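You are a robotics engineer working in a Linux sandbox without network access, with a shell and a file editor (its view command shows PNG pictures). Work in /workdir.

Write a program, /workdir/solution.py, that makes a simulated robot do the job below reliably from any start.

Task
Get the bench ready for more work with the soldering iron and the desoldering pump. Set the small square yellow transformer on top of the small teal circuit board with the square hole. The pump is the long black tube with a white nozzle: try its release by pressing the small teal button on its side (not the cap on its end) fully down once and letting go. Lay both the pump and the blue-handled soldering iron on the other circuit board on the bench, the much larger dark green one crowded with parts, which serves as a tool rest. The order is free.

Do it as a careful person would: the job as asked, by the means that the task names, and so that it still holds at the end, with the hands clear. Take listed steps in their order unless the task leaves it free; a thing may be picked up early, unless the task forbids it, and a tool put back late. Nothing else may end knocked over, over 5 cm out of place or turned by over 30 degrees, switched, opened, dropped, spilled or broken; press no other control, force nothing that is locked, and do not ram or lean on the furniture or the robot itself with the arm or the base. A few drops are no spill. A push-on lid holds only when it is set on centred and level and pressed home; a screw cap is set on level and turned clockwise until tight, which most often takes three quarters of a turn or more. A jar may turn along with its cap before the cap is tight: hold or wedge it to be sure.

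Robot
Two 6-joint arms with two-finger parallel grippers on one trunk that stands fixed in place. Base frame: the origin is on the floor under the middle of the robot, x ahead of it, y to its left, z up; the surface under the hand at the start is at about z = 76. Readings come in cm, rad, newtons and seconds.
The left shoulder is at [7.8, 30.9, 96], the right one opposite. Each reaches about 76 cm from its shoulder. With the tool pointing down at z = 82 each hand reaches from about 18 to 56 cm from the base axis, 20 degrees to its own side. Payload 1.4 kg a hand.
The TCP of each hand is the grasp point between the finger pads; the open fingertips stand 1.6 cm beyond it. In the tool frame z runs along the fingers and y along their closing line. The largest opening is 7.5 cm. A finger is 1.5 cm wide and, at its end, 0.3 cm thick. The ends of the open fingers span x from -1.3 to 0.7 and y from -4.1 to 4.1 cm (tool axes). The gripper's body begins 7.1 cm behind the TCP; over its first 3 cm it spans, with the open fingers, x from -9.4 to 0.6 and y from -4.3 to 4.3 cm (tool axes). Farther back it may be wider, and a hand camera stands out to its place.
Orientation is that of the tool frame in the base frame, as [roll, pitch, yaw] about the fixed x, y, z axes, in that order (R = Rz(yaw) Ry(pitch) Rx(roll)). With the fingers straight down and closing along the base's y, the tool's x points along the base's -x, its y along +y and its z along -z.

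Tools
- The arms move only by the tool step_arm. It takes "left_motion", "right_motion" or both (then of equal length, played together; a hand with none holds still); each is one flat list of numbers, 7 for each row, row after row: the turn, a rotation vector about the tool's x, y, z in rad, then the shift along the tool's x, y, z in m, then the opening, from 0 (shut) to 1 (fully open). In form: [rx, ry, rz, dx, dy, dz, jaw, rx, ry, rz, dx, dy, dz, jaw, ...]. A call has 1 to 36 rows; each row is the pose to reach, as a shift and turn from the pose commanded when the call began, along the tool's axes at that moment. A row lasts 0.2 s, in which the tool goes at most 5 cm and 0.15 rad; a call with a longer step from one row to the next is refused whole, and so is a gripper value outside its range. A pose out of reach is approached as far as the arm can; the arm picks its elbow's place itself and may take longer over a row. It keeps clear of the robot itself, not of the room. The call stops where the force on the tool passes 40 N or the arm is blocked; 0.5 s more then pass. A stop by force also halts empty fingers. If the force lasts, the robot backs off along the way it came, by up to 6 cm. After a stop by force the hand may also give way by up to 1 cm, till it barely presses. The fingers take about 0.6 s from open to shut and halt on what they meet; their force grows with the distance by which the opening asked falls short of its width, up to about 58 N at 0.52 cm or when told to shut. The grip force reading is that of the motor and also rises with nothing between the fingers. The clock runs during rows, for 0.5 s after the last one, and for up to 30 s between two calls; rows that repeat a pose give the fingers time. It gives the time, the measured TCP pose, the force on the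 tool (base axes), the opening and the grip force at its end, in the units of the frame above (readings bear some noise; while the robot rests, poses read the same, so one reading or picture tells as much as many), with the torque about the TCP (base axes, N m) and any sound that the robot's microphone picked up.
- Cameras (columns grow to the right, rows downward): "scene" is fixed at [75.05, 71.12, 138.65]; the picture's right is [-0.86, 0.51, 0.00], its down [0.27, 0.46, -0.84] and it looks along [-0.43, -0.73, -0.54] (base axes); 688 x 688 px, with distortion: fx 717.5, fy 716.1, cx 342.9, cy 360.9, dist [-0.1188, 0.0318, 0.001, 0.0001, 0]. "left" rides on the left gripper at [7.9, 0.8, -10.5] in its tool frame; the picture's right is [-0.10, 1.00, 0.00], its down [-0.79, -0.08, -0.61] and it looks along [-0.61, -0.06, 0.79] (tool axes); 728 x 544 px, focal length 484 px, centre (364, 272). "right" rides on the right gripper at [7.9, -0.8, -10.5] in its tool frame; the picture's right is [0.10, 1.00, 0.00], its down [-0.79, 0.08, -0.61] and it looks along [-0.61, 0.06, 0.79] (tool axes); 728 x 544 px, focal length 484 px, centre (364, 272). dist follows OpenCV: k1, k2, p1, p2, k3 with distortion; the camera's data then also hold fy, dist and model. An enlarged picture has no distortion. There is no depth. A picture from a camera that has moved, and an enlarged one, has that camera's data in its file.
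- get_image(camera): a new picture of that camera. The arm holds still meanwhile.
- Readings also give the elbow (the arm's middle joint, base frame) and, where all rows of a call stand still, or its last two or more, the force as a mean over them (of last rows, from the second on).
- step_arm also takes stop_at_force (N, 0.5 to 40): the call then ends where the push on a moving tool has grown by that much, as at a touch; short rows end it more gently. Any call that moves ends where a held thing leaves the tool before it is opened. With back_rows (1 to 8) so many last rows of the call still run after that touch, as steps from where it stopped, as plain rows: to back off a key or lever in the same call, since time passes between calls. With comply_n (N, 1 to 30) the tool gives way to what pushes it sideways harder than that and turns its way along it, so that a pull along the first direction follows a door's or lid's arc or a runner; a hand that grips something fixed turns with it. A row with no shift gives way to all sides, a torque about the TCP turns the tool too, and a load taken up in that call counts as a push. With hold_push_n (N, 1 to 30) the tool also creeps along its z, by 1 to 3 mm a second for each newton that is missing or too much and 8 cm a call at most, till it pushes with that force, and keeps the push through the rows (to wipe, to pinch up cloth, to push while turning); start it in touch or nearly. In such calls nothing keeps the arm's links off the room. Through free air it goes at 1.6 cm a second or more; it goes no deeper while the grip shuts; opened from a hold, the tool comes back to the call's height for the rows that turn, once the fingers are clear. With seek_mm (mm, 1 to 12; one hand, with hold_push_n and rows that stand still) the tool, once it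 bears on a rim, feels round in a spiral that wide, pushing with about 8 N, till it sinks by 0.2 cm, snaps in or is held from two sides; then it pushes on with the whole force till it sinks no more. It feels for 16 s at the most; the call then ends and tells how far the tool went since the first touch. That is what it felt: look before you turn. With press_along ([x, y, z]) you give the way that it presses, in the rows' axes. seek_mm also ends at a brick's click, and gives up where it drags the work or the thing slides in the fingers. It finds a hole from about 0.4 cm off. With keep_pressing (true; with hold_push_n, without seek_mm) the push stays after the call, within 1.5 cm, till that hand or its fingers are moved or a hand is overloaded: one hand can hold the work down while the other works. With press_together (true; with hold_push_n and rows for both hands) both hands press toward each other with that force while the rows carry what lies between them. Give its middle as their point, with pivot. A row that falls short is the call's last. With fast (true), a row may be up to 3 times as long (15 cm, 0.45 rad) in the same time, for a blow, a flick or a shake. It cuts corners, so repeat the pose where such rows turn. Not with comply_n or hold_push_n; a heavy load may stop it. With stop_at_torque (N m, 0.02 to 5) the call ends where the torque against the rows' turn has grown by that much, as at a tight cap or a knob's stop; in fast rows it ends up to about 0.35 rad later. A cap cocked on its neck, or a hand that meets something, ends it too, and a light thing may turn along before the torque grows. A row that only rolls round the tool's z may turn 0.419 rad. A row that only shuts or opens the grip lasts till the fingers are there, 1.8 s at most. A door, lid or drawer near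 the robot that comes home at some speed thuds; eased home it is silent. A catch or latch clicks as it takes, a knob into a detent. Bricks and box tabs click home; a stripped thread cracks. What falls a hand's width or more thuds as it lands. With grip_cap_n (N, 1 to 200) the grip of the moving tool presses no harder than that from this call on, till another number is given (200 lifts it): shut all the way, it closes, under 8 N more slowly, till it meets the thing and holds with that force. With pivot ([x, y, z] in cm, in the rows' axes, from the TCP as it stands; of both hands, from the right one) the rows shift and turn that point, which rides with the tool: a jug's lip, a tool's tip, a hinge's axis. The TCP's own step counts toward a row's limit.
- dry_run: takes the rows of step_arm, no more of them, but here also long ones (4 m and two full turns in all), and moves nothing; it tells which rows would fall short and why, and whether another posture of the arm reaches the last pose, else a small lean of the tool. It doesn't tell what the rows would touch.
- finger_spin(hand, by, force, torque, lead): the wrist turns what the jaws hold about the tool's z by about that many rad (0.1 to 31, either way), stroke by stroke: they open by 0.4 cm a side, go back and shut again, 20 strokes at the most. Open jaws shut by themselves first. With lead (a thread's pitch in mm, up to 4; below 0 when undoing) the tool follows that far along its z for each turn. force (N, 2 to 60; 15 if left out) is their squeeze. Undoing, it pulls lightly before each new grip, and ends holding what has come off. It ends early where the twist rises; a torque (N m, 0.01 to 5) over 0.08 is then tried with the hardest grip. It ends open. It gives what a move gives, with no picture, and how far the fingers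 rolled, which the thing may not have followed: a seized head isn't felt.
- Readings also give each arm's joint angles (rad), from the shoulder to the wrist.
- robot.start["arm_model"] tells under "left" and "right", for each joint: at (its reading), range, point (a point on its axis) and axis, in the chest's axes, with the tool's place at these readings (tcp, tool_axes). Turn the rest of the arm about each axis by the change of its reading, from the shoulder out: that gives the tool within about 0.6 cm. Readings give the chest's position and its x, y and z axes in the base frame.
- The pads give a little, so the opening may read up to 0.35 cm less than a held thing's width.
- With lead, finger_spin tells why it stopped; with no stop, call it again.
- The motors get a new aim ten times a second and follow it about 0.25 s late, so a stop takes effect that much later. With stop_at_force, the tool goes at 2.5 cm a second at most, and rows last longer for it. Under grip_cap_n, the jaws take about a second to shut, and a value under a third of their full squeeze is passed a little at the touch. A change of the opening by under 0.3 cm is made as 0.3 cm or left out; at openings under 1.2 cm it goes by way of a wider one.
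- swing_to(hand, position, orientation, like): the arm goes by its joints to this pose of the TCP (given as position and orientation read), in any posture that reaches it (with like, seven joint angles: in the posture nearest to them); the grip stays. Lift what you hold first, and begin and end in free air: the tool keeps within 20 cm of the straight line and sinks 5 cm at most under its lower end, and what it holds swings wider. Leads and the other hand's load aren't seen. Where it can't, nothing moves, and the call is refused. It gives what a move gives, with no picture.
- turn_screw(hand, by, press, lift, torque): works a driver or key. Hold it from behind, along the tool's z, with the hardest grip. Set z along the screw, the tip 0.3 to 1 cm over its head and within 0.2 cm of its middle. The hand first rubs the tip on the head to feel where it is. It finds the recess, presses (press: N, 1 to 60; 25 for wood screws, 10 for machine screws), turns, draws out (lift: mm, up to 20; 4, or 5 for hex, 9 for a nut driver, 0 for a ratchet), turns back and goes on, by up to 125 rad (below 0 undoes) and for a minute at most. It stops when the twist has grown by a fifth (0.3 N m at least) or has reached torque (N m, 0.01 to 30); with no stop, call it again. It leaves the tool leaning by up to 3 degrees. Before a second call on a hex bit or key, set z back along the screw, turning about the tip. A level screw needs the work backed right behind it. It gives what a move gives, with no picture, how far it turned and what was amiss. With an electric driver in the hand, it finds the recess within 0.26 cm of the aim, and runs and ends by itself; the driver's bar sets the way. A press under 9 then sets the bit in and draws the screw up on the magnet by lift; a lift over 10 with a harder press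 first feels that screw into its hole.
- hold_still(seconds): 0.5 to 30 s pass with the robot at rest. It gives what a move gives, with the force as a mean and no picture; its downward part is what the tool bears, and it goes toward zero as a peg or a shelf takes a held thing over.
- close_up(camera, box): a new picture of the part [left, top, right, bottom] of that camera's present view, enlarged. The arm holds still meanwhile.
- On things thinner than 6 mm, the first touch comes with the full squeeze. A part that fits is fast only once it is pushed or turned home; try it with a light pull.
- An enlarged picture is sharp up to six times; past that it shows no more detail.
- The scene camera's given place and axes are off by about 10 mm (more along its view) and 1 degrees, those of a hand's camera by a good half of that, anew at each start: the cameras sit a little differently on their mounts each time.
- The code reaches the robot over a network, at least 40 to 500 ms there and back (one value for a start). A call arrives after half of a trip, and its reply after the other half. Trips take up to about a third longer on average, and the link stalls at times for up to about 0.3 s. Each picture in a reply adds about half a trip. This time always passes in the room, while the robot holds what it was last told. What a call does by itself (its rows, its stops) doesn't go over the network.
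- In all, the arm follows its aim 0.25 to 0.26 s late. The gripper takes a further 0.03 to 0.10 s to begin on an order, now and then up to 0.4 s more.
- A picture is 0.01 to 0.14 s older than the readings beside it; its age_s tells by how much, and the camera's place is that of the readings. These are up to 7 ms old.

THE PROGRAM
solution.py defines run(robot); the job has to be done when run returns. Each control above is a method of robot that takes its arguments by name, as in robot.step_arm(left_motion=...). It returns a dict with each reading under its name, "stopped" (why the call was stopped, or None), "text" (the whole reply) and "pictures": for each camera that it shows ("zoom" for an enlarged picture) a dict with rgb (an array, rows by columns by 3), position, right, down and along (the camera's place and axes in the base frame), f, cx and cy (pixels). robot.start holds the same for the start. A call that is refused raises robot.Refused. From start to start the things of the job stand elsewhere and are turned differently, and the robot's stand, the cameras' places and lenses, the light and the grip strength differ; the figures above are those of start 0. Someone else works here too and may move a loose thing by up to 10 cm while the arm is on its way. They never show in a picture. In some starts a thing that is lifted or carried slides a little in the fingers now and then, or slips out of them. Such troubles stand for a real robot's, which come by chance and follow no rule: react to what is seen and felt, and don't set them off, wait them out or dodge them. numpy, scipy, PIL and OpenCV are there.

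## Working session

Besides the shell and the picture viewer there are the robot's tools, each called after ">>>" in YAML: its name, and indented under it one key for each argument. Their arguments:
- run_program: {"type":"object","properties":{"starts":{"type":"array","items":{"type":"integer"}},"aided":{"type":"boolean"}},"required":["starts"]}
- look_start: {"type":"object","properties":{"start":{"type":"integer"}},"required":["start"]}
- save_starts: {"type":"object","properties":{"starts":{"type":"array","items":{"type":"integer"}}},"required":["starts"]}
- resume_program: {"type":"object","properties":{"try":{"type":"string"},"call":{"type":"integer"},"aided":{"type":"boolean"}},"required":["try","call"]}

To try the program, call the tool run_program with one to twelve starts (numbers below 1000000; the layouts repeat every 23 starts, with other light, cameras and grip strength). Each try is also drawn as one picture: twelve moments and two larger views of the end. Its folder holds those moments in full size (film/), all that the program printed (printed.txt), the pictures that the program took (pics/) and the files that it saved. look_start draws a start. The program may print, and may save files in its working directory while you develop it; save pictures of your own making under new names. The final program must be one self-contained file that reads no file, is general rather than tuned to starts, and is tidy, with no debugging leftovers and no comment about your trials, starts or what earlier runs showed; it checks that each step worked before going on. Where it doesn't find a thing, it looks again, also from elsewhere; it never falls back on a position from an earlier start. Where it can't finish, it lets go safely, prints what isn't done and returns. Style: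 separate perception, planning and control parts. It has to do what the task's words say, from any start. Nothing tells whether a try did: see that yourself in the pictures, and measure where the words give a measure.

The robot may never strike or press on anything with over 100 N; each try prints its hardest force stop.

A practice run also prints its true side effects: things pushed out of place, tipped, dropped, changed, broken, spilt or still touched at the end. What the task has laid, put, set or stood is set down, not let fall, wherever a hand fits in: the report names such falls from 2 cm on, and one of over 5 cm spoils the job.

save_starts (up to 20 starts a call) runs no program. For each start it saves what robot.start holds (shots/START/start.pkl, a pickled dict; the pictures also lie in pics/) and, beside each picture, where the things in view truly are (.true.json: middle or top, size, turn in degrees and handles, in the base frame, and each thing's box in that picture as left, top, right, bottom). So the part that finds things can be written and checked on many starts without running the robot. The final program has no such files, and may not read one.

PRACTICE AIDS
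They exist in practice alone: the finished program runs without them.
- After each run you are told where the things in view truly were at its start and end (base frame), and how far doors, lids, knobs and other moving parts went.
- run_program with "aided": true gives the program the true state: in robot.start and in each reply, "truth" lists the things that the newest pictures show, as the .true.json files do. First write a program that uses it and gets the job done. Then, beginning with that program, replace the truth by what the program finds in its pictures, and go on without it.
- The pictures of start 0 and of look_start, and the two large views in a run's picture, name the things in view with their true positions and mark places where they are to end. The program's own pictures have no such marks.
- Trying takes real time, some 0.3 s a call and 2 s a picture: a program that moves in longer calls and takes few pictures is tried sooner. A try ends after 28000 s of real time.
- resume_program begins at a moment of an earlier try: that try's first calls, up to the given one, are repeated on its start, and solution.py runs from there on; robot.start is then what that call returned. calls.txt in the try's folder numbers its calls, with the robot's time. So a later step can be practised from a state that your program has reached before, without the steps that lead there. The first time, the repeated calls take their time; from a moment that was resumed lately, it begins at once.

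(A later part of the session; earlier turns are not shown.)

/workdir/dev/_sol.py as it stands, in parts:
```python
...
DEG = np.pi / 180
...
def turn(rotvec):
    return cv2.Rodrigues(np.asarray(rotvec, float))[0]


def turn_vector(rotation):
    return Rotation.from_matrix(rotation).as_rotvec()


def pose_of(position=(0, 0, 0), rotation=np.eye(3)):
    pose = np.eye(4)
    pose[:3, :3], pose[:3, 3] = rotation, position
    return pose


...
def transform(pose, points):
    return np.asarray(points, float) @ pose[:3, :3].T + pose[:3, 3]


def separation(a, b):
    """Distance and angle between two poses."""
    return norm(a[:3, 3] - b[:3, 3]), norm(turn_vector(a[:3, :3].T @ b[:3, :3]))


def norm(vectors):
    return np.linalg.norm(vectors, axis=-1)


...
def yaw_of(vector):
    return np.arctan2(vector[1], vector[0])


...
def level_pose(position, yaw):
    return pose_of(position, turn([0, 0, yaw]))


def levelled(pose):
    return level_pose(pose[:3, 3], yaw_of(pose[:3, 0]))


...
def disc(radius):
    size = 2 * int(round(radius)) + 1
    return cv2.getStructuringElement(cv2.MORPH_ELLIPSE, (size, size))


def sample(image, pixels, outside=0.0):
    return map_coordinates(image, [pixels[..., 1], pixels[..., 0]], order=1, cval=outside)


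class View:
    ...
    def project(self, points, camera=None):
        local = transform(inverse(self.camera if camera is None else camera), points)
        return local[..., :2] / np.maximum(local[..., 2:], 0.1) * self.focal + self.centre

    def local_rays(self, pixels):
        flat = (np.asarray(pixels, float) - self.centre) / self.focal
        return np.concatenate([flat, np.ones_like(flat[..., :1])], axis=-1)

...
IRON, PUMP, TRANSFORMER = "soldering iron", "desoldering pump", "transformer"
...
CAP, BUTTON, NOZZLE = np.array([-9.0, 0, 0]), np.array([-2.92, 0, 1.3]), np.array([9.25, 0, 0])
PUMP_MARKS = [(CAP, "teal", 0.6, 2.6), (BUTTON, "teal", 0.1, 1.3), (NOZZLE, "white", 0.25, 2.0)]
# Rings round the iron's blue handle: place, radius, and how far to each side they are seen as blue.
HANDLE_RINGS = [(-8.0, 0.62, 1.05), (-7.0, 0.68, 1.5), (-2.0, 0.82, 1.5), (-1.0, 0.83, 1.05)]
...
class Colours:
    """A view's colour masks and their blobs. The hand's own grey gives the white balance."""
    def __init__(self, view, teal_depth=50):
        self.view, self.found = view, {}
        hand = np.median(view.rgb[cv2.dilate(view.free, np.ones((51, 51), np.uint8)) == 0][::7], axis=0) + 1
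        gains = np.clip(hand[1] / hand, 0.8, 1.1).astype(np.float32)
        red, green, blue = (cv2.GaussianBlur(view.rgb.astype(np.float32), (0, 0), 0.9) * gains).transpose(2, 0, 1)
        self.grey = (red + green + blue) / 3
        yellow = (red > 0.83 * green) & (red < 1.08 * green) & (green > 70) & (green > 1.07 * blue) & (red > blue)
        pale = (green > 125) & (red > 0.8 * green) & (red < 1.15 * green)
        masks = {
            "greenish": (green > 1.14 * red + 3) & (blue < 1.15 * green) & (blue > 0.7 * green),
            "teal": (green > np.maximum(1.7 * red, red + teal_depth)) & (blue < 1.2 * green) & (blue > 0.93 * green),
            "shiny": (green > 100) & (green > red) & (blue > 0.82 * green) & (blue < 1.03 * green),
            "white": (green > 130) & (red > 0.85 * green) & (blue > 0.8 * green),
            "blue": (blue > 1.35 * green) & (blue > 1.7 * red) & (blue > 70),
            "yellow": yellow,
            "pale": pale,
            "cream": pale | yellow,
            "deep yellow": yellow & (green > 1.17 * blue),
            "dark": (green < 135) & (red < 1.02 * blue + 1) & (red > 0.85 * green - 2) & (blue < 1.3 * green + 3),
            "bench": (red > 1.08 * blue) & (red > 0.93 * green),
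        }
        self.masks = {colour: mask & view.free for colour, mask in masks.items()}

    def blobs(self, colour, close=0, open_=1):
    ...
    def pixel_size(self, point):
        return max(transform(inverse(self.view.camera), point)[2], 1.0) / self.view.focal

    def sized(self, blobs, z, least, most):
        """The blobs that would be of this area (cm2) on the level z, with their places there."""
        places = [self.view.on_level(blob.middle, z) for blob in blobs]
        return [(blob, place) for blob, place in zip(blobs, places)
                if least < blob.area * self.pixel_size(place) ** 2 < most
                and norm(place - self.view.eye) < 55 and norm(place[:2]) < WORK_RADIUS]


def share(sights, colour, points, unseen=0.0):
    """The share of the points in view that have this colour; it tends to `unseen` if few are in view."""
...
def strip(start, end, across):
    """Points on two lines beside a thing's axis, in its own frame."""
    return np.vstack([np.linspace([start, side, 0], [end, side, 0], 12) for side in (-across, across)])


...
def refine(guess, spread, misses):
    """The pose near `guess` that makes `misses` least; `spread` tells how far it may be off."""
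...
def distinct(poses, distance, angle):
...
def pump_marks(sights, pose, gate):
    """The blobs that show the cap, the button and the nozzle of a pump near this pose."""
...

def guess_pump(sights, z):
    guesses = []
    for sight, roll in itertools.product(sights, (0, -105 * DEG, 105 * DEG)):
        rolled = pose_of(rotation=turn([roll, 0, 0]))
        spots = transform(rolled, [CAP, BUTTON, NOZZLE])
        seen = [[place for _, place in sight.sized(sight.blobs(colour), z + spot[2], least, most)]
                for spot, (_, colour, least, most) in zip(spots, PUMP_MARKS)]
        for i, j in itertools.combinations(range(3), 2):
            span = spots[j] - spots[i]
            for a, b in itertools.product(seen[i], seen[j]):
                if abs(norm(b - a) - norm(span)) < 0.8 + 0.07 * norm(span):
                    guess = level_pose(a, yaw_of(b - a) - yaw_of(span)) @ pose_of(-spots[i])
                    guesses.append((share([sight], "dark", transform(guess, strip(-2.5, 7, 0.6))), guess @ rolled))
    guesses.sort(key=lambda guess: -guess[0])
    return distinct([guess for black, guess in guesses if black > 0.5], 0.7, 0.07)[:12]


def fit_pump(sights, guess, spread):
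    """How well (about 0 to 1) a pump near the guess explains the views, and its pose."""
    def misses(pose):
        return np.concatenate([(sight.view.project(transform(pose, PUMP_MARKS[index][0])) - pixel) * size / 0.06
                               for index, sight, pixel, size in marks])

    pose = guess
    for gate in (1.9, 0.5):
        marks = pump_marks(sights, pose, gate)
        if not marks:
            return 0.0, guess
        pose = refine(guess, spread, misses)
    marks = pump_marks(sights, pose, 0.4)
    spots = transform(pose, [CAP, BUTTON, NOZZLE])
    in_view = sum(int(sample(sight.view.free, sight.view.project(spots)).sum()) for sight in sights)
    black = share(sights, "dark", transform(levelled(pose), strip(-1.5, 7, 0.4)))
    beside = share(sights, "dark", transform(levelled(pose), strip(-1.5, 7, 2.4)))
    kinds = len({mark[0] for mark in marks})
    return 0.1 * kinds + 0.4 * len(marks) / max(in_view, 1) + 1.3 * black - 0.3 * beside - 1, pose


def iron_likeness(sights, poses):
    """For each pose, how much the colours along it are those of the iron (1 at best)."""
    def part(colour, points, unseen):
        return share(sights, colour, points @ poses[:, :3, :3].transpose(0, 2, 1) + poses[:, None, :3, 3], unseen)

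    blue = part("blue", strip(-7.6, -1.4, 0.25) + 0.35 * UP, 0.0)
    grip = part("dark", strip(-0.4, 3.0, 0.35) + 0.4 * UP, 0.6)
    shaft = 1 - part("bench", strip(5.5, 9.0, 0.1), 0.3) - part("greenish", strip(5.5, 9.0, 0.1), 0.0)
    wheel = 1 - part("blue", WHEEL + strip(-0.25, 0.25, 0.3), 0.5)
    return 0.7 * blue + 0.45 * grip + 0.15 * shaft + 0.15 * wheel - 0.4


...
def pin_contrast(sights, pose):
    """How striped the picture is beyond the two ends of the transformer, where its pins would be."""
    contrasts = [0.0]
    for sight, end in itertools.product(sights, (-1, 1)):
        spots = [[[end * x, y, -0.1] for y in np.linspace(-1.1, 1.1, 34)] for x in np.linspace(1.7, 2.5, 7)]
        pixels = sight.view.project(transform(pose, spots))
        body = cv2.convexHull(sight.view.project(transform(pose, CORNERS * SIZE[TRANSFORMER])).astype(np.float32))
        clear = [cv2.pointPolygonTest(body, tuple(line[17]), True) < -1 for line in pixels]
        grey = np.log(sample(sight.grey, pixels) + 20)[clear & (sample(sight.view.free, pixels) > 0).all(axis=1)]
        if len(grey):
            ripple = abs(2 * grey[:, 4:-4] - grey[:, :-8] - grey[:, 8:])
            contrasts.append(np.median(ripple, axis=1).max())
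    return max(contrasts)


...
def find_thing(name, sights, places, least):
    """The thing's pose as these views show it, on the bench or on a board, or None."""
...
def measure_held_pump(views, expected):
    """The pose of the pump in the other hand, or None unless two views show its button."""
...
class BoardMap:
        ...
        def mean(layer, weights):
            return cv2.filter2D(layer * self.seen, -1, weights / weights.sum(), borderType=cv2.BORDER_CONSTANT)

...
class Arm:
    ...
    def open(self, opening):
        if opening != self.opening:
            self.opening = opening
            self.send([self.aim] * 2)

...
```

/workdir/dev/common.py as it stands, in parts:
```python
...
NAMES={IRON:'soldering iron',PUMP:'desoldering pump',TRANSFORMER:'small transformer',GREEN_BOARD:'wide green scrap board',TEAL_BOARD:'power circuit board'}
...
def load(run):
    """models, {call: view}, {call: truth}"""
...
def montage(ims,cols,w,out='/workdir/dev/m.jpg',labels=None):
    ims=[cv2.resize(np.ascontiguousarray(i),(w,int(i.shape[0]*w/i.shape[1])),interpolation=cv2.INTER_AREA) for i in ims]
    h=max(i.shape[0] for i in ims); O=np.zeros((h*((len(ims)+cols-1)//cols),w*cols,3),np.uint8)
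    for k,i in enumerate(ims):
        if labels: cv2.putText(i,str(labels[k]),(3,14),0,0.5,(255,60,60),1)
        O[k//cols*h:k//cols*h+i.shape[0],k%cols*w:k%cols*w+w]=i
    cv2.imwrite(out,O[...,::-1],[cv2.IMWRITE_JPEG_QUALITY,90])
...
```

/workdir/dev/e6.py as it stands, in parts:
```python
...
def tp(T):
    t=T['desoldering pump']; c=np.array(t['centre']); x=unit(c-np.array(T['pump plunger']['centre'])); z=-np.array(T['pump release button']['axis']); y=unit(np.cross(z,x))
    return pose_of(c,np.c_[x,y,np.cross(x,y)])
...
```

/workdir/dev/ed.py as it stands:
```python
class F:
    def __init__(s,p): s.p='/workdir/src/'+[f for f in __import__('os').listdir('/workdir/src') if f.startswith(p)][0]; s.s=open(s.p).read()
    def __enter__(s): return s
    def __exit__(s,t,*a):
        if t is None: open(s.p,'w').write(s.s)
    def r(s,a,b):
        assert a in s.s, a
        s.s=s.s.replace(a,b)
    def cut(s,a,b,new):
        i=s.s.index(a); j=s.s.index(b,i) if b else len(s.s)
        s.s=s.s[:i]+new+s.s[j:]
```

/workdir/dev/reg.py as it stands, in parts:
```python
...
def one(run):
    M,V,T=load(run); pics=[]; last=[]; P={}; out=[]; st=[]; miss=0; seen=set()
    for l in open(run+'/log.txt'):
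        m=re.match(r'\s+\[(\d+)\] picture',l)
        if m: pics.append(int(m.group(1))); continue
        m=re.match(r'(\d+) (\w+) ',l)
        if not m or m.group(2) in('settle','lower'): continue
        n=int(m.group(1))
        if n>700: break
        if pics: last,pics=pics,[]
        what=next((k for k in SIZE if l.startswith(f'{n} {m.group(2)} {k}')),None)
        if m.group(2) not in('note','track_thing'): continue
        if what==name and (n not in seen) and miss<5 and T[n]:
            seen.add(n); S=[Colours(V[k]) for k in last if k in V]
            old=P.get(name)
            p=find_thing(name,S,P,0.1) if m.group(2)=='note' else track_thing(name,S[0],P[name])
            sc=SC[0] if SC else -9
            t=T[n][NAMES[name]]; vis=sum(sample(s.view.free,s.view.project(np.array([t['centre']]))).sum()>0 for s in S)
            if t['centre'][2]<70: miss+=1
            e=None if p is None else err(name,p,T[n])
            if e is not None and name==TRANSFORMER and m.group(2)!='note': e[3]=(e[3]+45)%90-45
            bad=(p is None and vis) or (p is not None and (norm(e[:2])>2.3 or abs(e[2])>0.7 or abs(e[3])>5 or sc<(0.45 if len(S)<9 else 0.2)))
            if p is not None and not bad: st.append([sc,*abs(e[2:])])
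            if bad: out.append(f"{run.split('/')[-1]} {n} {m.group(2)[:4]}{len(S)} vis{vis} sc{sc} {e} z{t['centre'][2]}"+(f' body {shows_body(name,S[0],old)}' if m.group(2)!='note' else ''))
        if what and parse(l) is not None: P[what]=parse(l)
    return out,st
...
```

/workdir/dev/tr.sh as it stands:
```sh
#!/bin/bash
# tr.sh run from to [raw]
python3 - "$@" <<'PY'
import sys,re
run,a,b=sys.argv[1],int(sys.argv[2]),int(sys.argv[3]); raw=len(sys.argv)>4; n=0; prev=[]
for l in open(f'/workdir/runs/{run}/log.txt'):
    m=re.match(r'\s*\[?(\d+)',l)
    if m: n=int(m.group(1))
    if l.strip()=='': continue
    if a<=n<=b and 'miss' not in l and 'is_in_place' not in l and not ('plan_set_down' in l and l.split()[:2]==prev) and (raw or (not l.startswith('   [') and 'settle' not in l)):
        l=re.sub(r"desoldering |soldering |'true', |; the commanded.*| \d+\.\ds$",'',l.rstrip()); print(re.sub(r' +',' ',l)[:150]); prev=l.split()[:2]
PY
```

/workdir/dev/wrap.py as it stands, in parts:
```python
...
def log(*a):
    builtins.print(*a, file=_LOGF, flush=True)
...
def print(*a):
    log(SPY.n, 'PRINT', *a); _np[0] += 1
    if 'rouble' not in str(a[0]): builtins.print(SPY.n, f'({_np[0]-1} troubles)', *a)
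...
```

```bash
cd /workdir/dev && cat e6.py; ./tr.sh 010_start1 130 260 | cut -c1-140; cat > e9.py <<'E'
from common import *
# crops round the true pump with masks
ims=[];lab=[]
for a in sys.argv[1:]:
    run,ns=a.split(':'); M,V,T=load(run)
    for n in map(int,ns.split(',')):
        s=Colours(V[n]); im=V[n].rgb.copy(); c=V[n].project(np.array(T[n][NAMES[PUMP]]['centre']))
        m=np.zeros_like(im); m[s.masks['dark']>0]=(90,90,90); m[s.masks['teal']>0]=(0,255,255); m[s.masks['white']>0]=(255,255,255)
        for i in (im,m): ims.append(cv2.getRectSubPix(i,(460,400),tuple(c))); lab.append(f'{run} {n}')
montage(ims,4,380,labels=lab)
E
ls ../runs/010_start1/v2[45]* ../runs/010_start1/v36*;
```

```text
from common import *
def tp(T):
    t=T['desoldering pump']; c=np.array(t['centre']); x=unit(c-np.array(T['pump plunger']['centre'])); z=-np.array(T['pump release button']['axis']); y=unit(np.cross(z,x))
    return pose_of(c,np.c_[x,y,np.cross(x,y)])
if __name__=='__main__':
  M,V,T=load(sys.argv[1]); ims=[]
  for n in map(int,sys.argv[2:]):
    s=Colours(V[n]); im=V[n].rgb.copy(); p=tp(T[n])
    print(n,'hand',np.median(V[n].rgb[cv2.dilate(V[n].free, np.ones((51, 51), np.uint8)) == 0],axis=0),'dark',share([s],'dark',transform(levelled(p),strip(-1.5,7,0.4))).round(2),end=' ')
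    for spot in (CAP,BUTTON,NOZZLE):
        u,v=V[n].project(transform(p,spot)).astype(int)
        w=cv2.GaussianBlur(V[n].rgb,(0,0),2)[max(v-12,0):v+12,max(u-12,0):u+12].reshape(-1,3).astype(int)
        if len(w) and v>0: print(w[(w[:,1]-(w[:,0] if spot is not NOZZLE else 0)).argmax()],end=' ')
    print([m[0] for m in pump_marks([s],p,0.8)])
    for k,c in (('teal',(255,0,0)),('white',(255,0,255))):
        for b in s.blobs(k): cv2.polylines(im,[b.outline.astype(np.int32)],True,c,1)
    ims.append(im)
  montage(ims[:6],3,500)
130 plan_set_down pump [0.24 (39.44,-22.17,78.17|y-82 e0 r180)] 
130 plan_meeting [0.87 (54.33,0.64,81.58|y-180 e-1 r-125) G(-0.3,0,0,90)] 
136 measure_held_pump pump (49.73,-0.02,81.44|y2 e1 r-52) [3.45] ([49.6, -1.4, 81.2], 0.0)
142 PRINT Trouble: the second hand does not get to the pump
147 PRINT Trouble: a pose is out of the arm's reach
157 lower True (54.17,0.46,78.86|y-179 e1 r-124) [3.45] 
169 note green board True (42.00,-21.00,76.75|y98 e0 r0) [0.85] ([41.9, -22.2, 76.8], 96.0)
176 note pump False (49.78,0.22,81.38|y1 e1 r-40) [0.0] ([49.5, -4.4, 77.1], 3.0)
176 note pump False (49.78,0.22,81.38|y1 e1 r-40) [0.0] ([49.5, -4.4, 77.1], 3.0)
212 note pump True (49.74,-2.98,77.14|y5 e0 r127) [0.76] ([49.5, -4.4, 77.1], 3.0)
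218 note pump True (49.73,-2.94,77.19|y4 e-0 r125) [0.77] ([49.5, -4.4, 77.1], 3.0)
218 plan_grasp pump [right G(1.0,0,15,0)] 
221 track_thing pump (49.48,-3.23,77.19|y6 e-0 r136) [0.85] ([49.5, -4.4, 77.1], 3.0)
224 track_thing pump (49.69,-3.11,77.19|y6 e-0 r135) [0.44] ([49.5, -4.4, 77.1], 3.0)
228 plan_set_down pump [0.22 (39.29,-21.12,78.22|y-82 e-15 r180)] 
230 agrees_with True [0.44] 
236 lower True (38.91,-21.16,79.28|y-82 e-15 r180) [0.44] 
247 note green board True (42.00,-21.00,76.75|y98 e0 r0) [0.86] ([41.9, -22.2, 76.8], 96.0)
253 note pump False (39.33,-21.38,77.40|y98 e0 r0) [0.19] ([38.4, -23.3, 78.6], 95.0)
253 note pump True (36.49,-18.69,76.82|y-44 e-2 r57) [0.19] ([38.4, -23.3, 78.6], 95.0)
259 note pump True (39.26,-22.01,78.09|y99 e2 r122) [0.57] ([38.4, -23.3, 78.6], 95.0)
../runs/010_start1/v243.jpg
../runs/010_start1/v245.jpg
../runs/010_start1/v247.jpg
../runs/010_start1/v249.jpg
../runs/010_start1/v251.jpg
../runs/010_start1/v253.jpg
../runs/010_start1/v255.jpg
../runs/010_start1/v257.jpg
../runs/010_start1/v259.jpg
../runs/010_start1/v360.jpg
../runs/010_start1/v362.jpg
../runs/010_start1/v364.jpg
../runs/010_start1/v366.jpg
../runs/010_start1/v368.jpg
```

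```bash
cd /workdir/dev && OMP_NUM_THREADS=1 python e9.py 010_start1:249,251,253,364,366,368 010_start11:171,185
```

```text
(no output)
```

View /workdir/dev/m.jpg

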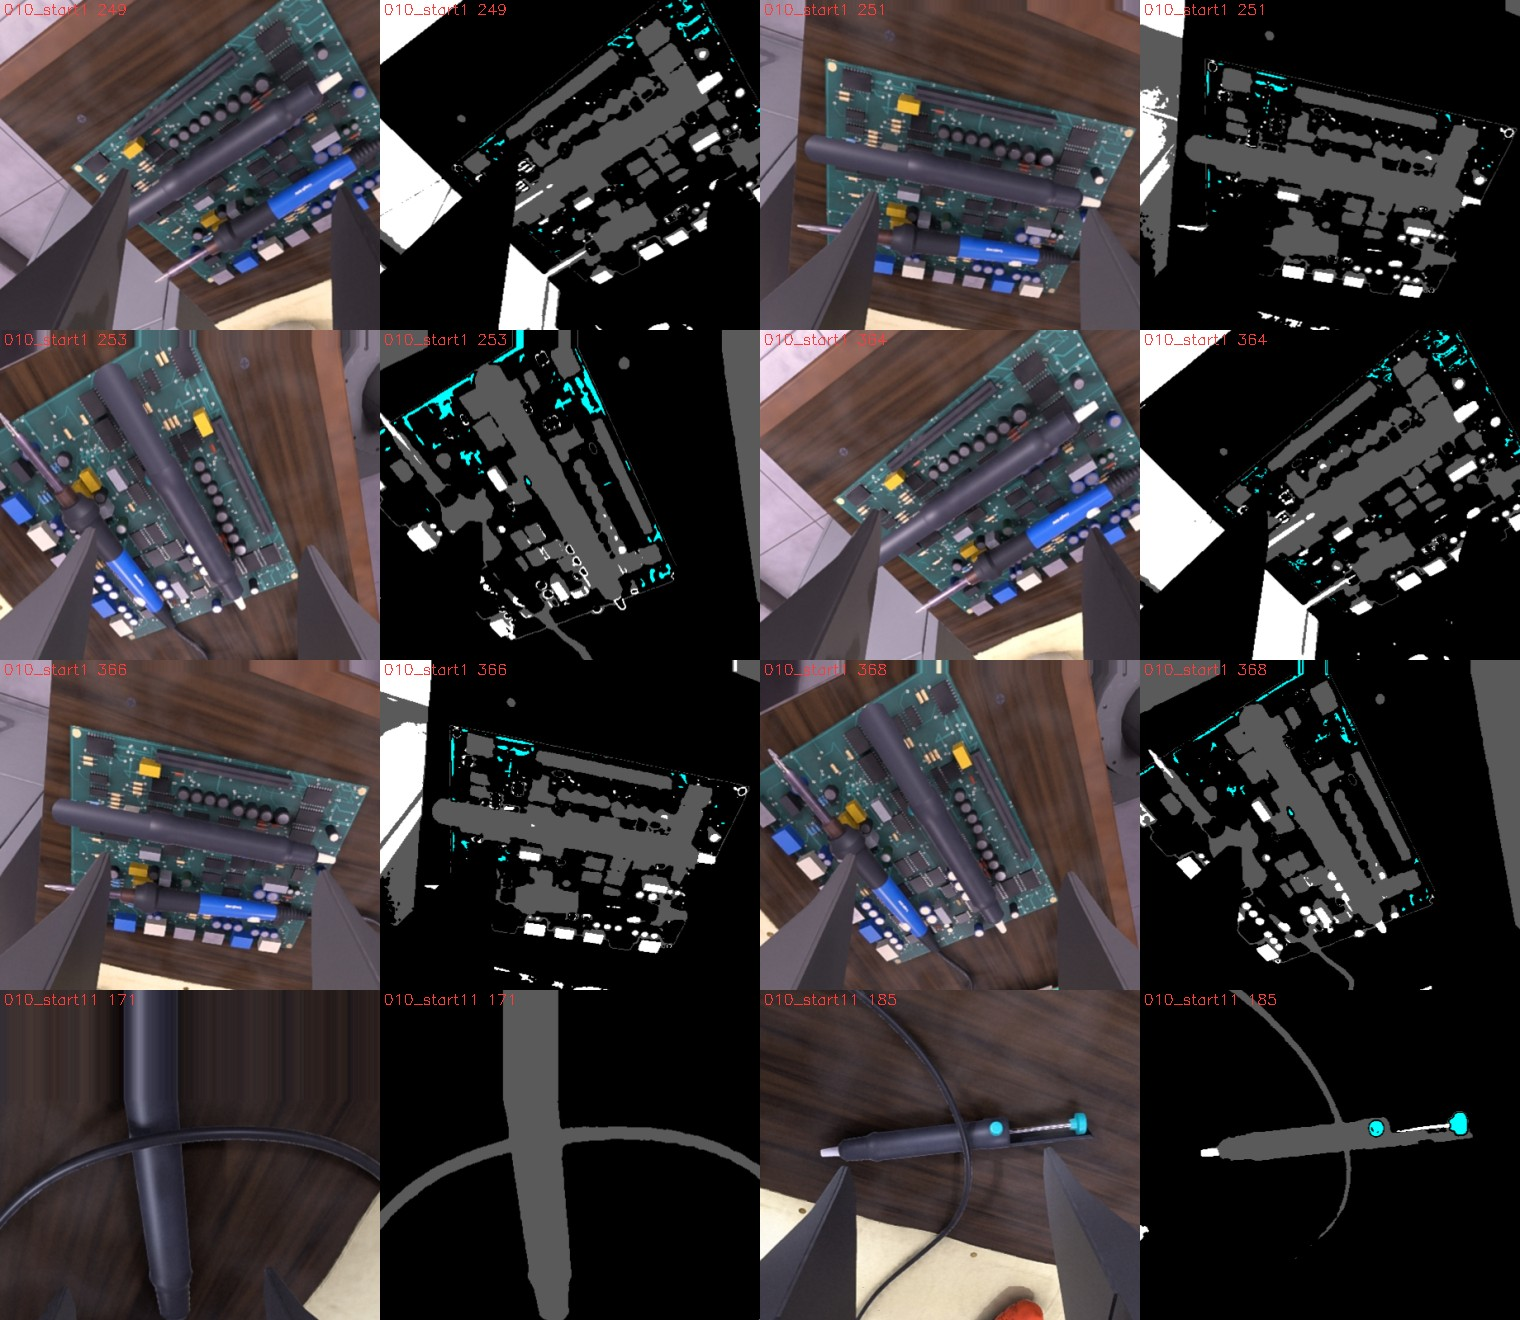

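```bash
cd /workdir/dev && cat > regh.py <<'E'
from common import *
import re
from e6 import tp
from multiprocessing import Pool
def one(run):
    M,V,T=load(run); pics=[]; out=[]
    for l in open(run+'/log.txt'):
        m=re.match(r'\s+\[(\d+)\] picture',l)
        if m: pics.append(int(m.group(1))); continue
        m=re.match(r'(\d+) (\w+) ',l)
        if not m: continue
        n=int(m.group(1))
        if n>700: break
        if m.group(2)=='measure_held_pump' and T[n]:
            t=tp(T[n]); mm=re.search(r'\(([-\d.]+),([-\d.]+),([-\d.]+)\|',l); g=t.copy()
            if mm: g[:3,3]=np.array(list(map(float,mm.groups())))+[0.2,0.25,-0.25]
            g=g@pose_of(rotation=turn([0.2,0,0]))
            p=measure_held_pump([V[k] for k in pics],g)
            out.append(f'{n}:'+('None' if p is None else f'{turn_vector(t[:3,:3].T@p[:3,:3])[0]/DEG:.0f}/{p[2,3]-t[2,3]:.1f}'))
        pics=[]
    return run.split('/')[-1]+' '+' '.join(out)
runs=sorted(r for g in sys.argv[1:] for r in glob.glob(f'/workdir/runs/{g}'))
with Pool(2) as p: print(*p.map(one,runs,1),sep=' | ')
E
export OMP_NUM_THREADS=1 OPENBLAS_NUM_THREADS=1; python regh.py '009*' '010*'
cat > /tmp/e.py <<'E'
from ed import F
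with F('30') as f:
    f.r('''        self.masks = {colour: mask & view.free for colour, mask in masks.items()}
''','''        masks["ground"] = (masks["greenish"] | masks["bench"]) & ~masks["dark"]
        self.masks = {colour: mask & view.free for colour, mask in masks.items()}

    @cached_property
    def ground_distance(self):
        """How many pixels each pixel lies from the bench and the boards; less than 0 on them."""
        ground = cv2.morphologyEx(self.masks["ground"], cv2.MORPH_OPEN, disc(1))
        outside, inside = (np.minimum(cv2.distanceTransform(mask, cv2.DIST_L2, 5), 99) for mask in (1 - ground, ground))
        return outside - inside
''')
    f.cut('def guess_pump(','def iron_likeness','''def guess_pump(sights, z):
    """Poses that lay the tube through two of its marks, or from its nozzle along something black."""
    guesses = []
    for sight, roll in itertools.product(sights, (0, -105 * DEG, 105 * DEG)):
        rolled = pose_of(rotation=turn([roll, 0, 0]))
        spots = transform(rolled, [CAP, BUTTON, NOZZLE])
        seen = [[place for _, place in sight.sized(sight.blobs(colour), z + spot[2], least, most)]
                for spot, (_, colour, least, most) in zip(spots, PUMP_MARKS)]
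        poses = []
        for i, j in itertools.combinations(range(3), 2):
            span = spots[j] - spots[i]
            poses += [level_pose(a, yaw_of(b - a) - yaw_of(span)) @ pose_of(-spots[i]) @ rolled
                      for a, b in itertools.product(seen[i], seen[j])
                      if abs(norm(b - a) - norm(span)) < 0.8 + 0.07 * norm(span)]
        for nozzle in seen[2] if roll == 0 else []:
            fan = pose_of(nozzle) @ FAN @ pose_of(-NOZZLE, turn([np.pi, 0, 0]))
            poses.append(fan[share([sight], "dark", transform_all(fan, TUBE)).argmax()])
        guesses += [(share([sight], "dark", transform(levelled(pose), TUBE)), pose) for pose in poses]
    guesses = [pose for black, pose in guesses if black > 0.5]
    guesses.sort(key=lambda pose: share(sights, "ground", transform(levelled(pose), TUBE), 1.0) - 0.02 * pose[2, 2])
    return distinct(guesses, 0.7, 0.07)[:12]


def tube_misses(sight, pose):
    """How far (cm) the tube would stand out over the bench or a board, at some places along it."""
    axis = transform(pose, np.linspace([-1.5, 0, 0], [6.5, 0, 0], 5))
    pixels = sight.view.project(axis)
    room = sample(sight.ground_distance, pixels, 99) * [sight.pixel_size(point) for point in axis]
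    return np.maximum(0, 0.95 - room)


def fit_pump(sights, guess, spread):
    """How well (about 0 to 1) a pump near the guess explains the views, and its pose."""
    def misses(pose):
        return np.concatenate([(sight.view.project(transform(pose, PUMP_MARKS[index][0])) - pixel) * size / 0.06
                               for index, sight, pixel, size in marks] + [tube_misses(s, pose) / 0.1 for s in sights])

    sights = [sight for sight in sights if sight.view.shows(transform(guess, TUBE)).any()]
    if not sights:
        return 0.0, guess
    pose = guess
    for gate in (1.9, 0.5):
        marks = pump_marks(sights, pose, gate)
        pose = refine(guess, spread, misses)
    marks = pump_marks(sights, pose, 0.4)
    in_view = sum(sight.view.shows(transform(pose, [CAP, BUTTON, NOZZLE])).sum() for sight in sights)
    black, ground = (share(sights, colour, transform(levelled(pose), TUBE)) for colour in ("dark", "ground"))
    beside = share(sights, "dark", transform(levelled(pose), strip(-1.5, 7, 2.4)))
    marked = 0.1 * len({mark[0] for mark in marks}) + 0.4 * len(marks) / max(in_view, 1)
    return marked + 0.6 * black - 3 * ground - 0.5 * beside ** 2 - 0.2, pose


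''')
    f.r('''        return share(sights, colour, points @ poses[:, :3, :3].transpose(0, 2, 1) + poses[:, None, :3, 3], unseen)''',
    '''        return share(sights, colour, transform_all(poses, points), unseen)''')
    f.r('''# Rings round the iron''','''TUBE = np.array(list(itertools.product(np.linspace(-1.5, 7, 12), (-0.7, -0.25, 0.25, 0.7), [0.0])))
FAN = np.array([level_pose((0, 0, 0), yaw * DEG) for yaw in range(0, 360, 3)])
# Rings round the iron''')
    f.r('''        grey = np.log(sample(sight.grey, pixels) + 20)[clear & (sample(sight.view.free, pixels) > 0).all(axis=1)]''',
    '''        grey = np.log(sample(sight.grey, pixels) + 20)[clear & sight.view.shows(transform(pose, spots)).all(axis=1)]''')
with F('10') as f:
    f.r('''def separation(''','''def transform_all(poses, points):
    return points @ poses[:, :3, :3].transpose(0, 2, 1) + poses[:, None, :3, 3]


def separation(''')
with F('20') as f:
    f.r('''    def local_rays(''','''    def shows(self, points):
        return sample(self.free, self.project(points)) > 0

    def local_rays(''')
E
PYTHONPATH=. python /tmp/e.py;  python regh.py '009*' '010*'; time python reg.py p '009*' '010*'
```

```text
009_start2 292:7/0.0 312:1/0.2 | 009_start3 123:-4/-0.1 | 009_start9 120:-13/0.2 134:-7/-0.0 | 010_start0 119:17/0.2 | 010_start1 121:-13/0.0 136:-8/-0.1 | 010_start10  | 010_start11 208:-19/-0.1 221:-10/-0.2 | 010_start12 123:-12/0.1 142:-10/0.0 | 010_start4 121:-17/0.2 135:-14/0.1 | 010_start5 123:-8/0.2 139:5/0.2 | 010_start6 123:-18/0.4 141:-1/-0.2 | 010_start7 163:None 169:None 175:None 233:10/0.1 | 010_start8 180:-12/-0.0 196:-5/-0.2
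009_start2 292:9/-0.1 312:2/0.2 | 009_start3 123:1/-0.2 | 009_start9 120:-6/-0.0 134:-3/-0.1 | 010_start0 119:-12/0.0 | 010_start1 121:-10/-0.0 136:8/-0.0 | 010_start10  | 010_start11 208:-18/-0.1 221:-8/-0.2 | 010_start12 123:-11/0.1 142:-6/-0.0 | 010_start4 121:-17/0.2 135:0/-0.1 | 010_start5 123:-6/0.1 139:-3/0.4 | 010_start6 123:-14/0.2 141:-1/-0.2 | 010_start7 163:None 169:None 175:None 233:16/-0.1 | 010_start8 180:-10/-0.0 196:-0/-0.3
009_start2 483 trac1 vis1 sc0.39 [0.13 0.12 0.06 0.99] z77.1 body True
009_start2 593 note3 vis3 sc0.82 [  27.61   -8.12   -0.8  -135.  ] z78.0
010_start1 176 note3 vis3 sc0.78 [-21.69 -12.04   0.1   18.49] z77.1
010_start1 218 note3 vis3 sc0.88 [-33.59  10.86   1.4  -39.  ] z77.1
010_start1 224 trac1 vis1 sc0.32 [0.2  1.31 0.09 2.97] z77.1 body True
010_start1 253 note3 vis3 sc0.55 [-13.02  11.39   0.2    9.19] z78.6
010_start1 368 note3 vis3 sc0.41 [ 0.63  1.26 -0.04  2.73] z78.6
010_start1 374 note3 vis3 sc0.45 [   0.75    1.19   -0.3  -179.17] z78.6
010_start1 405 note3 vis3 sc0.41 [ 0.58  1.37 -0.23  1.5 ] z78.6
010_start1 448 note3 vis3 sc0.6 [ 2.43 -5.23 -1.3   6.46] z78.6
010_start1 504 note3 vis3 sc0.52 [-13.19  12.91  -0.1   12.19] z78.6
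010_start1 548 note3 vis3 sc0.48 [-13.32  12.96  -1.4   16.  ] z78.6
010_start1 597 note3 vis3 sc0.56 [ 0.72  1.12 -0.08 10.53] z78.6
010_start1 691 note3 vis3 sc0.41 [ 0.64  1.29 -0.07  2.8 ] z78.6
010_start1 697 note3 vis3 sc0.41 [ 0.55  1.29 -0.13  1.89] z78.6
010_start10 103 note3 vis1 sc0.7 [-31.23  22.95   0.1  -74.  ] z77.1
010_start10 113 trac1 vis0 sc0.23 [ 0.81  1.92 -0.14  1.01] z77.1 body True
010_start10 145 trac1 vis0 sc0.31 [ 0.67  1.91 -0.11  1.01] z77.1 body True
010_start10 150 trac1 vis1 sc0.38 [ 0.33  1.8  -0.11  1.27] z77.1 body True
010_start11 171 trac1 vis1 sc0.39 [-1.51 -0.23  0.17 -0.  ] z77.1 body True
010_start11 195 trac1 vis1 sc0.35 [-1.28 -0.55  0.17 -0.  ] z77.1 body True
010_start4 175 trac1 vis1 sc0.04 None z78.2 body True
010_start4 212 trac1 vis1 sc0.39 [-0.15 -0.08  0.22 -1.  ] z77.1 body True
010_start6 109 trac1 vis1 sc0.39 [ 0.03 -0.59  0.02 -1.  ] z77.1 body True
010_start7 121 trac1 vis1 sc0.23 [-0.13 -0.73 -0.04  1.63] z77.2 body True
010_start8 168 trac1 vis1 sc0.38 [-0.42  0.05  0.01  0.99] z77.1 body True
141 good; score,|dz|,|dyaw| mean [0.92 0.11 0.89] pct10/90 0.66 [0.2  2.12]
real	3m30.200s
user	6m51.666s
sys	0m1.619s
```

```bash
cd /workdir/dev && export OMP_NUM_THREADS=1 OPENBLAS_NUM_THREADS=1
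cat > /tmp/e.py <<'E'
from ed import F
with F('30') as f:
    f.cut('''    in_view = sum(sight.view.shows''','def iron_likeness','''    in_view = sum(sight.view.shows(transform(pose, [CAP, BUTTON, NOZZLE])).sum() for sight in sights)
    marked = 0.1 * len({mark[0] for mark in marks}) + 0.3 * len(marks) / max(in_view, 3)
    black, ground = (share(sights, colour, transform(levelled(pose), TUBE)) for colour in ("dark", "ground"))
    guard = share(sights, "ground", transform(levelled(pose), strip(-9, -2, 0.1)))
    around = min(share(sights, "ground", transform(levelled(pose), side), 0.2) for side in np.split(strip(-8, 7, 1.9), 2))
    views = sum(sight.view.shows(transform(pose, TUBE)).mean() for sight in sights)
    doubt = 3 * ground + guard + max(0, 0.2 - around) + 0.4 * max(0, wanted - views)
    return marked + 0.6 * black - doubt - 0.2, pose


''')
    f.r('''    sights = [sight for sight in sights if sight.view.shows(transform(guess, TUBE)).any()]
''','''    wanted = min(0.6 * len(sights), 1.8)
    sights = [sight for sight in sights if sight.view.shows(transform(guess, TUBE)).any()]
''')
    f.r("0.95 - room","1.05 - room")
E
PYTHONPATH=. python /tmp/e.py; sed -i "s/sc<(0.45 if len(S)<9 else 0.2)/sc<(0.45 if 1<len(S)<9 else 0.25)/" reg.py;  time python reg.py p '009*' '010*'
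```

```text
010_start1 253 note3 vis3 sc0.53 [ 1.09  1.35 -1.51  1.72] z78.6
010_start1 259 note3 vis3 sc0.77 [ 0.95  1.28 -1.05  4.28] z78.6
010_start1 374 note3 vis3 sc0.56 [ 0.81  1.85 -1.08  1.73] z78.6
010_start1 405 note3 vis3 sc0.56 [ 0.79  1.39 -0.73  2.96] z78.6
010_start1 548 note3 vis3 sc0.53 [ 1.08  1.36 -1.44  1.69] z78.6
010_start1 554 note3 vis3 sc0.67 [ 0.88  1.55 -1.2   0.89] z78.6
010_start1 697 note3 vis3 sc0.56 [ 0.92  1.66 -1.31  2.55] z78.6
010_start10 103 note3 vis1 sc0.22 [-1.07  3.57  1.49 -5.53] z77.1
010_start4 167 note3 vis3 sc0.1 [-0.3  -0.14 -0.12 -0.61] z78.2
010_start4 175 trac1 vis1 sc0.06 None z78.2 body True
010_start7 121 trac1 vis1 sc0.21 [-0.13 -0.82 -0.04  0.16] z77.2 body True
156 good; score,|dz|,|dyaw| mean [0.67 0.13 0.95] pct10/90 0.57 [0.26 2.16]
real	3m30.797s
user	6m52.656s
sys	0m2.046s
```

```bash
cd /workdir/dev && ./tr.sh 010_start4 119 260 | cut -c1-130;  OMP_NUM_THREADS=1 python e9.py 010_start4:163,165,167,175 010_start7:121 010_start1:224
```

```text
121 measure_held_pump pump (44.29,-0.20,80.78|y0 e-1 r-48) [3.45] ([45.0, 0.2, 80.6], 0.0)
129 plan_set_down pump [2.77 (42.49,-19.67,78.61|y-132 e-5 r-156)] 
129 plan_meeting [0.51 (49.04,0.67,81.25|y-177 e-2 r-125) G(-0.3,0,0,90)] 
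135 measure_held_pump pump (44.30,-0.46,81.00|y2 e-1 r-66) [3.45] ([45.1, 0.1, 80.5], 0.0)
135 PRINT Trouble: there is no way to bring both hands to the pump
141 PRINT Trouble: a pose is out of the arm's reach
149 lower True (48.77,0.70,79.20|y-176 e-1 r-124) [3.45] 
161 note green board True (42.40,-25.40,76.75|y46 e0 r0) [0.85] ([43.1, -25.2, 76.8], 46.0)
167 note pump True (44.54,-1.16,78.18|y-0 e-9 r27) [0.85] ([44.9, -1.0, 78.2], 0.0)
167 plan_grasp pump [right G(1.0,0,5,0)] 
170 track_thing pump (44.78,-0.86,78.18|y-3 e-9 r50) [0.85] ([44.9, -1.0, 78.2], 0.0)
175 track_thing pump (44.79,-0.82,78.18|y-3 e-9 r49) [0.29] ([44.9, -1.0, 78.2], 0.0)
179 PRINT Trouble: the right arm stopped: stopped in row 6 (right hand): the held thing left the tool
191 note green board True (42.40,-25.40,76.75|y46 e0 r0) [0.86] ([43.1, -25.2, 76.8], 46.0)
197 note pump True (45.20,7.60,77.37|y3 e-1 r-0) [0.71] ([45.4, 7.8, 77.1], 4.0)
204 note pump True (44.92,7.69,77.32|y3 e-0 r-121) [0.93] ([45.4, 7.8, 77.1], 4.0)
204 plan_grasp pump [right G(2.5,0,20,5)] 
208 track_thing pump (45.25,7.72,77.32|y3 e-0 r-121) [0.55] ([45.4, 7.8, 77.1], 4.0)
212 track_thing pump None [0.0] ([45.4, 7.8, 77.1], 4.0)
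219 plan_set_down pump [0.01 (41.62,-22.32,78.22|y-134 e-20 r180)] 
221 agrees_with True [0.0] 
226 lower True (41.42,-22.34,79.67|y-134 e-20 r180) [0.0] 
237 note green board True (42.40,-25.40,76.75|y46 e0 r0) [0.83] ([43.1, -25.2, 76.8], 46.0)
243 note pump True (40.06,-24.47,78.20|y49 e4 r-104) [0.85] ([40.5, -24.3, 78.1], 49.0)
249 note teal board True (36.40,-3.00,76.85|y-162 e0 r0) [0.76] ([36.8, -2.7, 76.9], -163.0)
256 note transformer True (44.30,11.52,76.78|y78 e-0 r0) [0.78] ([44.9, 11.6, 76.6], 78.0)
256 plan_grasp transformer [left G(0.0,180,0,0)] 
259 track_thing transformer (44.26,11.43,76.78|y78 e-0 r0) [0.79] ([44.9, 11.6, 76.6], 78.0)
```

View /workdir/dev/m.jpg

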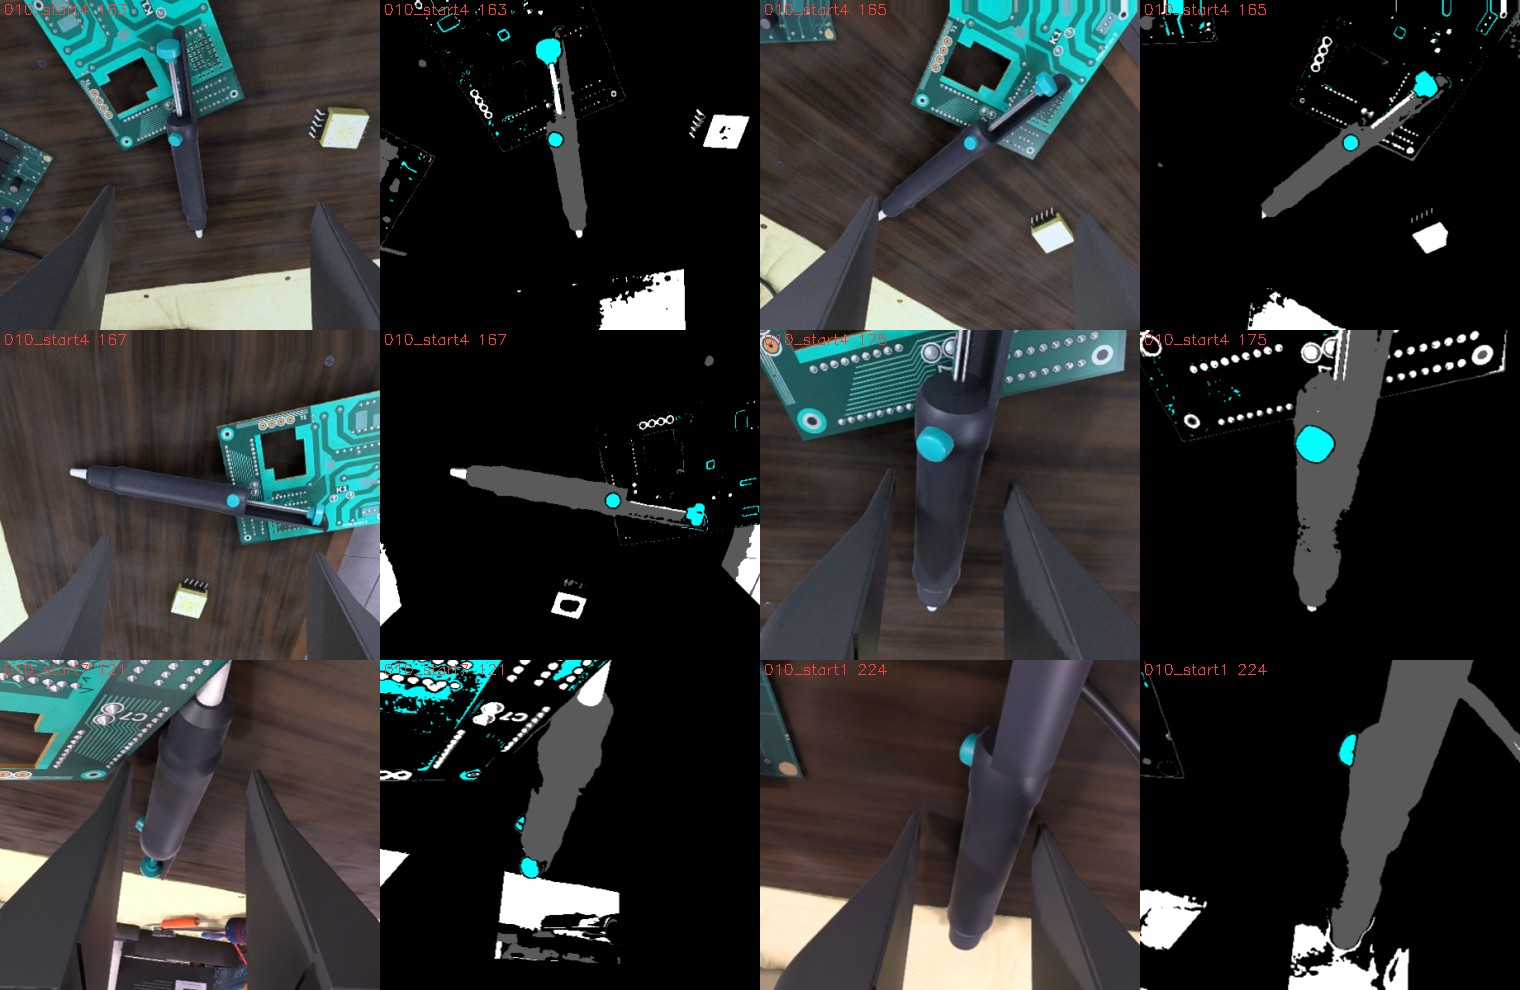

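```bash
cd /workdir/dev && export OMP_NUM_THREADS=1 OPENBLAS_NUM_THREADS=1
cat > /tmp/e.py <<'E'
from ed import F
with F('10') as f:
    f.r('''def backed(''','''def unrolled(pose):
    """The pose rolled about its x axis till its y axis is level."""
    return levelled(pose) @ pose_of(rotation=turn([0, -np.arcsin(pose[2, 0]), 0]))


def backed(''')
with F('30') as f:
    f.cut('''    black, ground = (share(sights, colour, transform(lev''','''    views = sum(''','''    tube = unrolled(pose)
    black, ground = (share(sights, colour, transform(tube, TUBE)) for colour in ("dark", "ground"))
    guard = share(sights, "ground", transform(tube, strip(-8, -3.5, 0.1)))
    around = min(share(sights, "ground", transform(tube, side), 0.2) for side in np.split(strip(-8, 7, 1.9), 2))
''')
    f.r("3 * ground + guard +","3 * ground + 0.7 * guard +")
    f.r("1.05 - room","1.0 - room")
    f.r("tube_misses(s, pose) / 0.1 for","tube_misses(s, pose) / 0.15 for")
    f.r("transform(levelled(pose), strip(start, end, 0.35)","transform(unrolled(pose), strip(start, end, 0.35)")
E
PYTHONPATH=. python /tmp/e.py
cat > t.py <<'E'
from common import *
import re
ims=[];lab=[]
for run in ['010_start5','010_start11','010_start10','010_start0','010_start7','005_start16','004_start5','004_start11']:
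    M,V,T=load(run); ns=[n for n in V if n<=39][:18]; S=[Colours(V[n]) for n in ns]
    p=find_thing(PUMP,S,{},0.1)
    X,Y=np.meshgrid(np.arange(-14,16,0.08),np.arange(8,-8,-0.08)); G=transform(levelled(p),np.stack([X,Y,0*X],-1))
    S.sort(key=lambda s:-s.view.shows(G[::9,::9]).mean())
    for s in S[:2]:
        px=s.view.project(G).astype(np.float32)
        im=cv2.remap(s.view.rgb,px[...,0],px[...,1],1); m=cv2.remap(s.masks['dark']*200+(1-s.view.free)*60,px[...,0],px[...,1],1)
        ims+=[(255*(im/255)**0.7).astype(np.uint8),np.dstack([m]*3)]; lab+=[run]*2
montage(ims,4,375,labels=lab)
E
python t.py
```

```text
Traceback (most recent call last):
  File "/workdir/dev/t.py", line 5, in <module>
    M,V,T=load(run); ns=[n for n in V if n<=39][:18]; S=[Colours(V[n]) for n in ns]
          ~~~~^^^^^
  File "/workdir/dev/common.py", line 31, in load
    M={h:ArmModel(D['start'],h) for h in HANDS}
                  ~^^^^^^^^^
TypeError: list indices must be integers or slices, not str
```

```bash
cd /workdir/dev && export OMP_NUM_THREADS=1 OPENBLAS_NUM_THREADS=1; ls ../runs/*/cal.pkl | tr '\n' ' '; sed -i "s/,'004_start5','004_start11'/,'010_start4','005_start18'/" t.py; python t.py
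```

```text
../runs/005_start10/cal.pkl ../runs/005_start16/cal.pkl ../runs/005_start18/cal.pkl ../runs/005_start2/cal.pkl ../runs/005_start24/cal.pkl ../runs/005_start3/cal.pkl ../runs/005_start4/cal.pkl ../runs/005_start8/cal.pkl 
```

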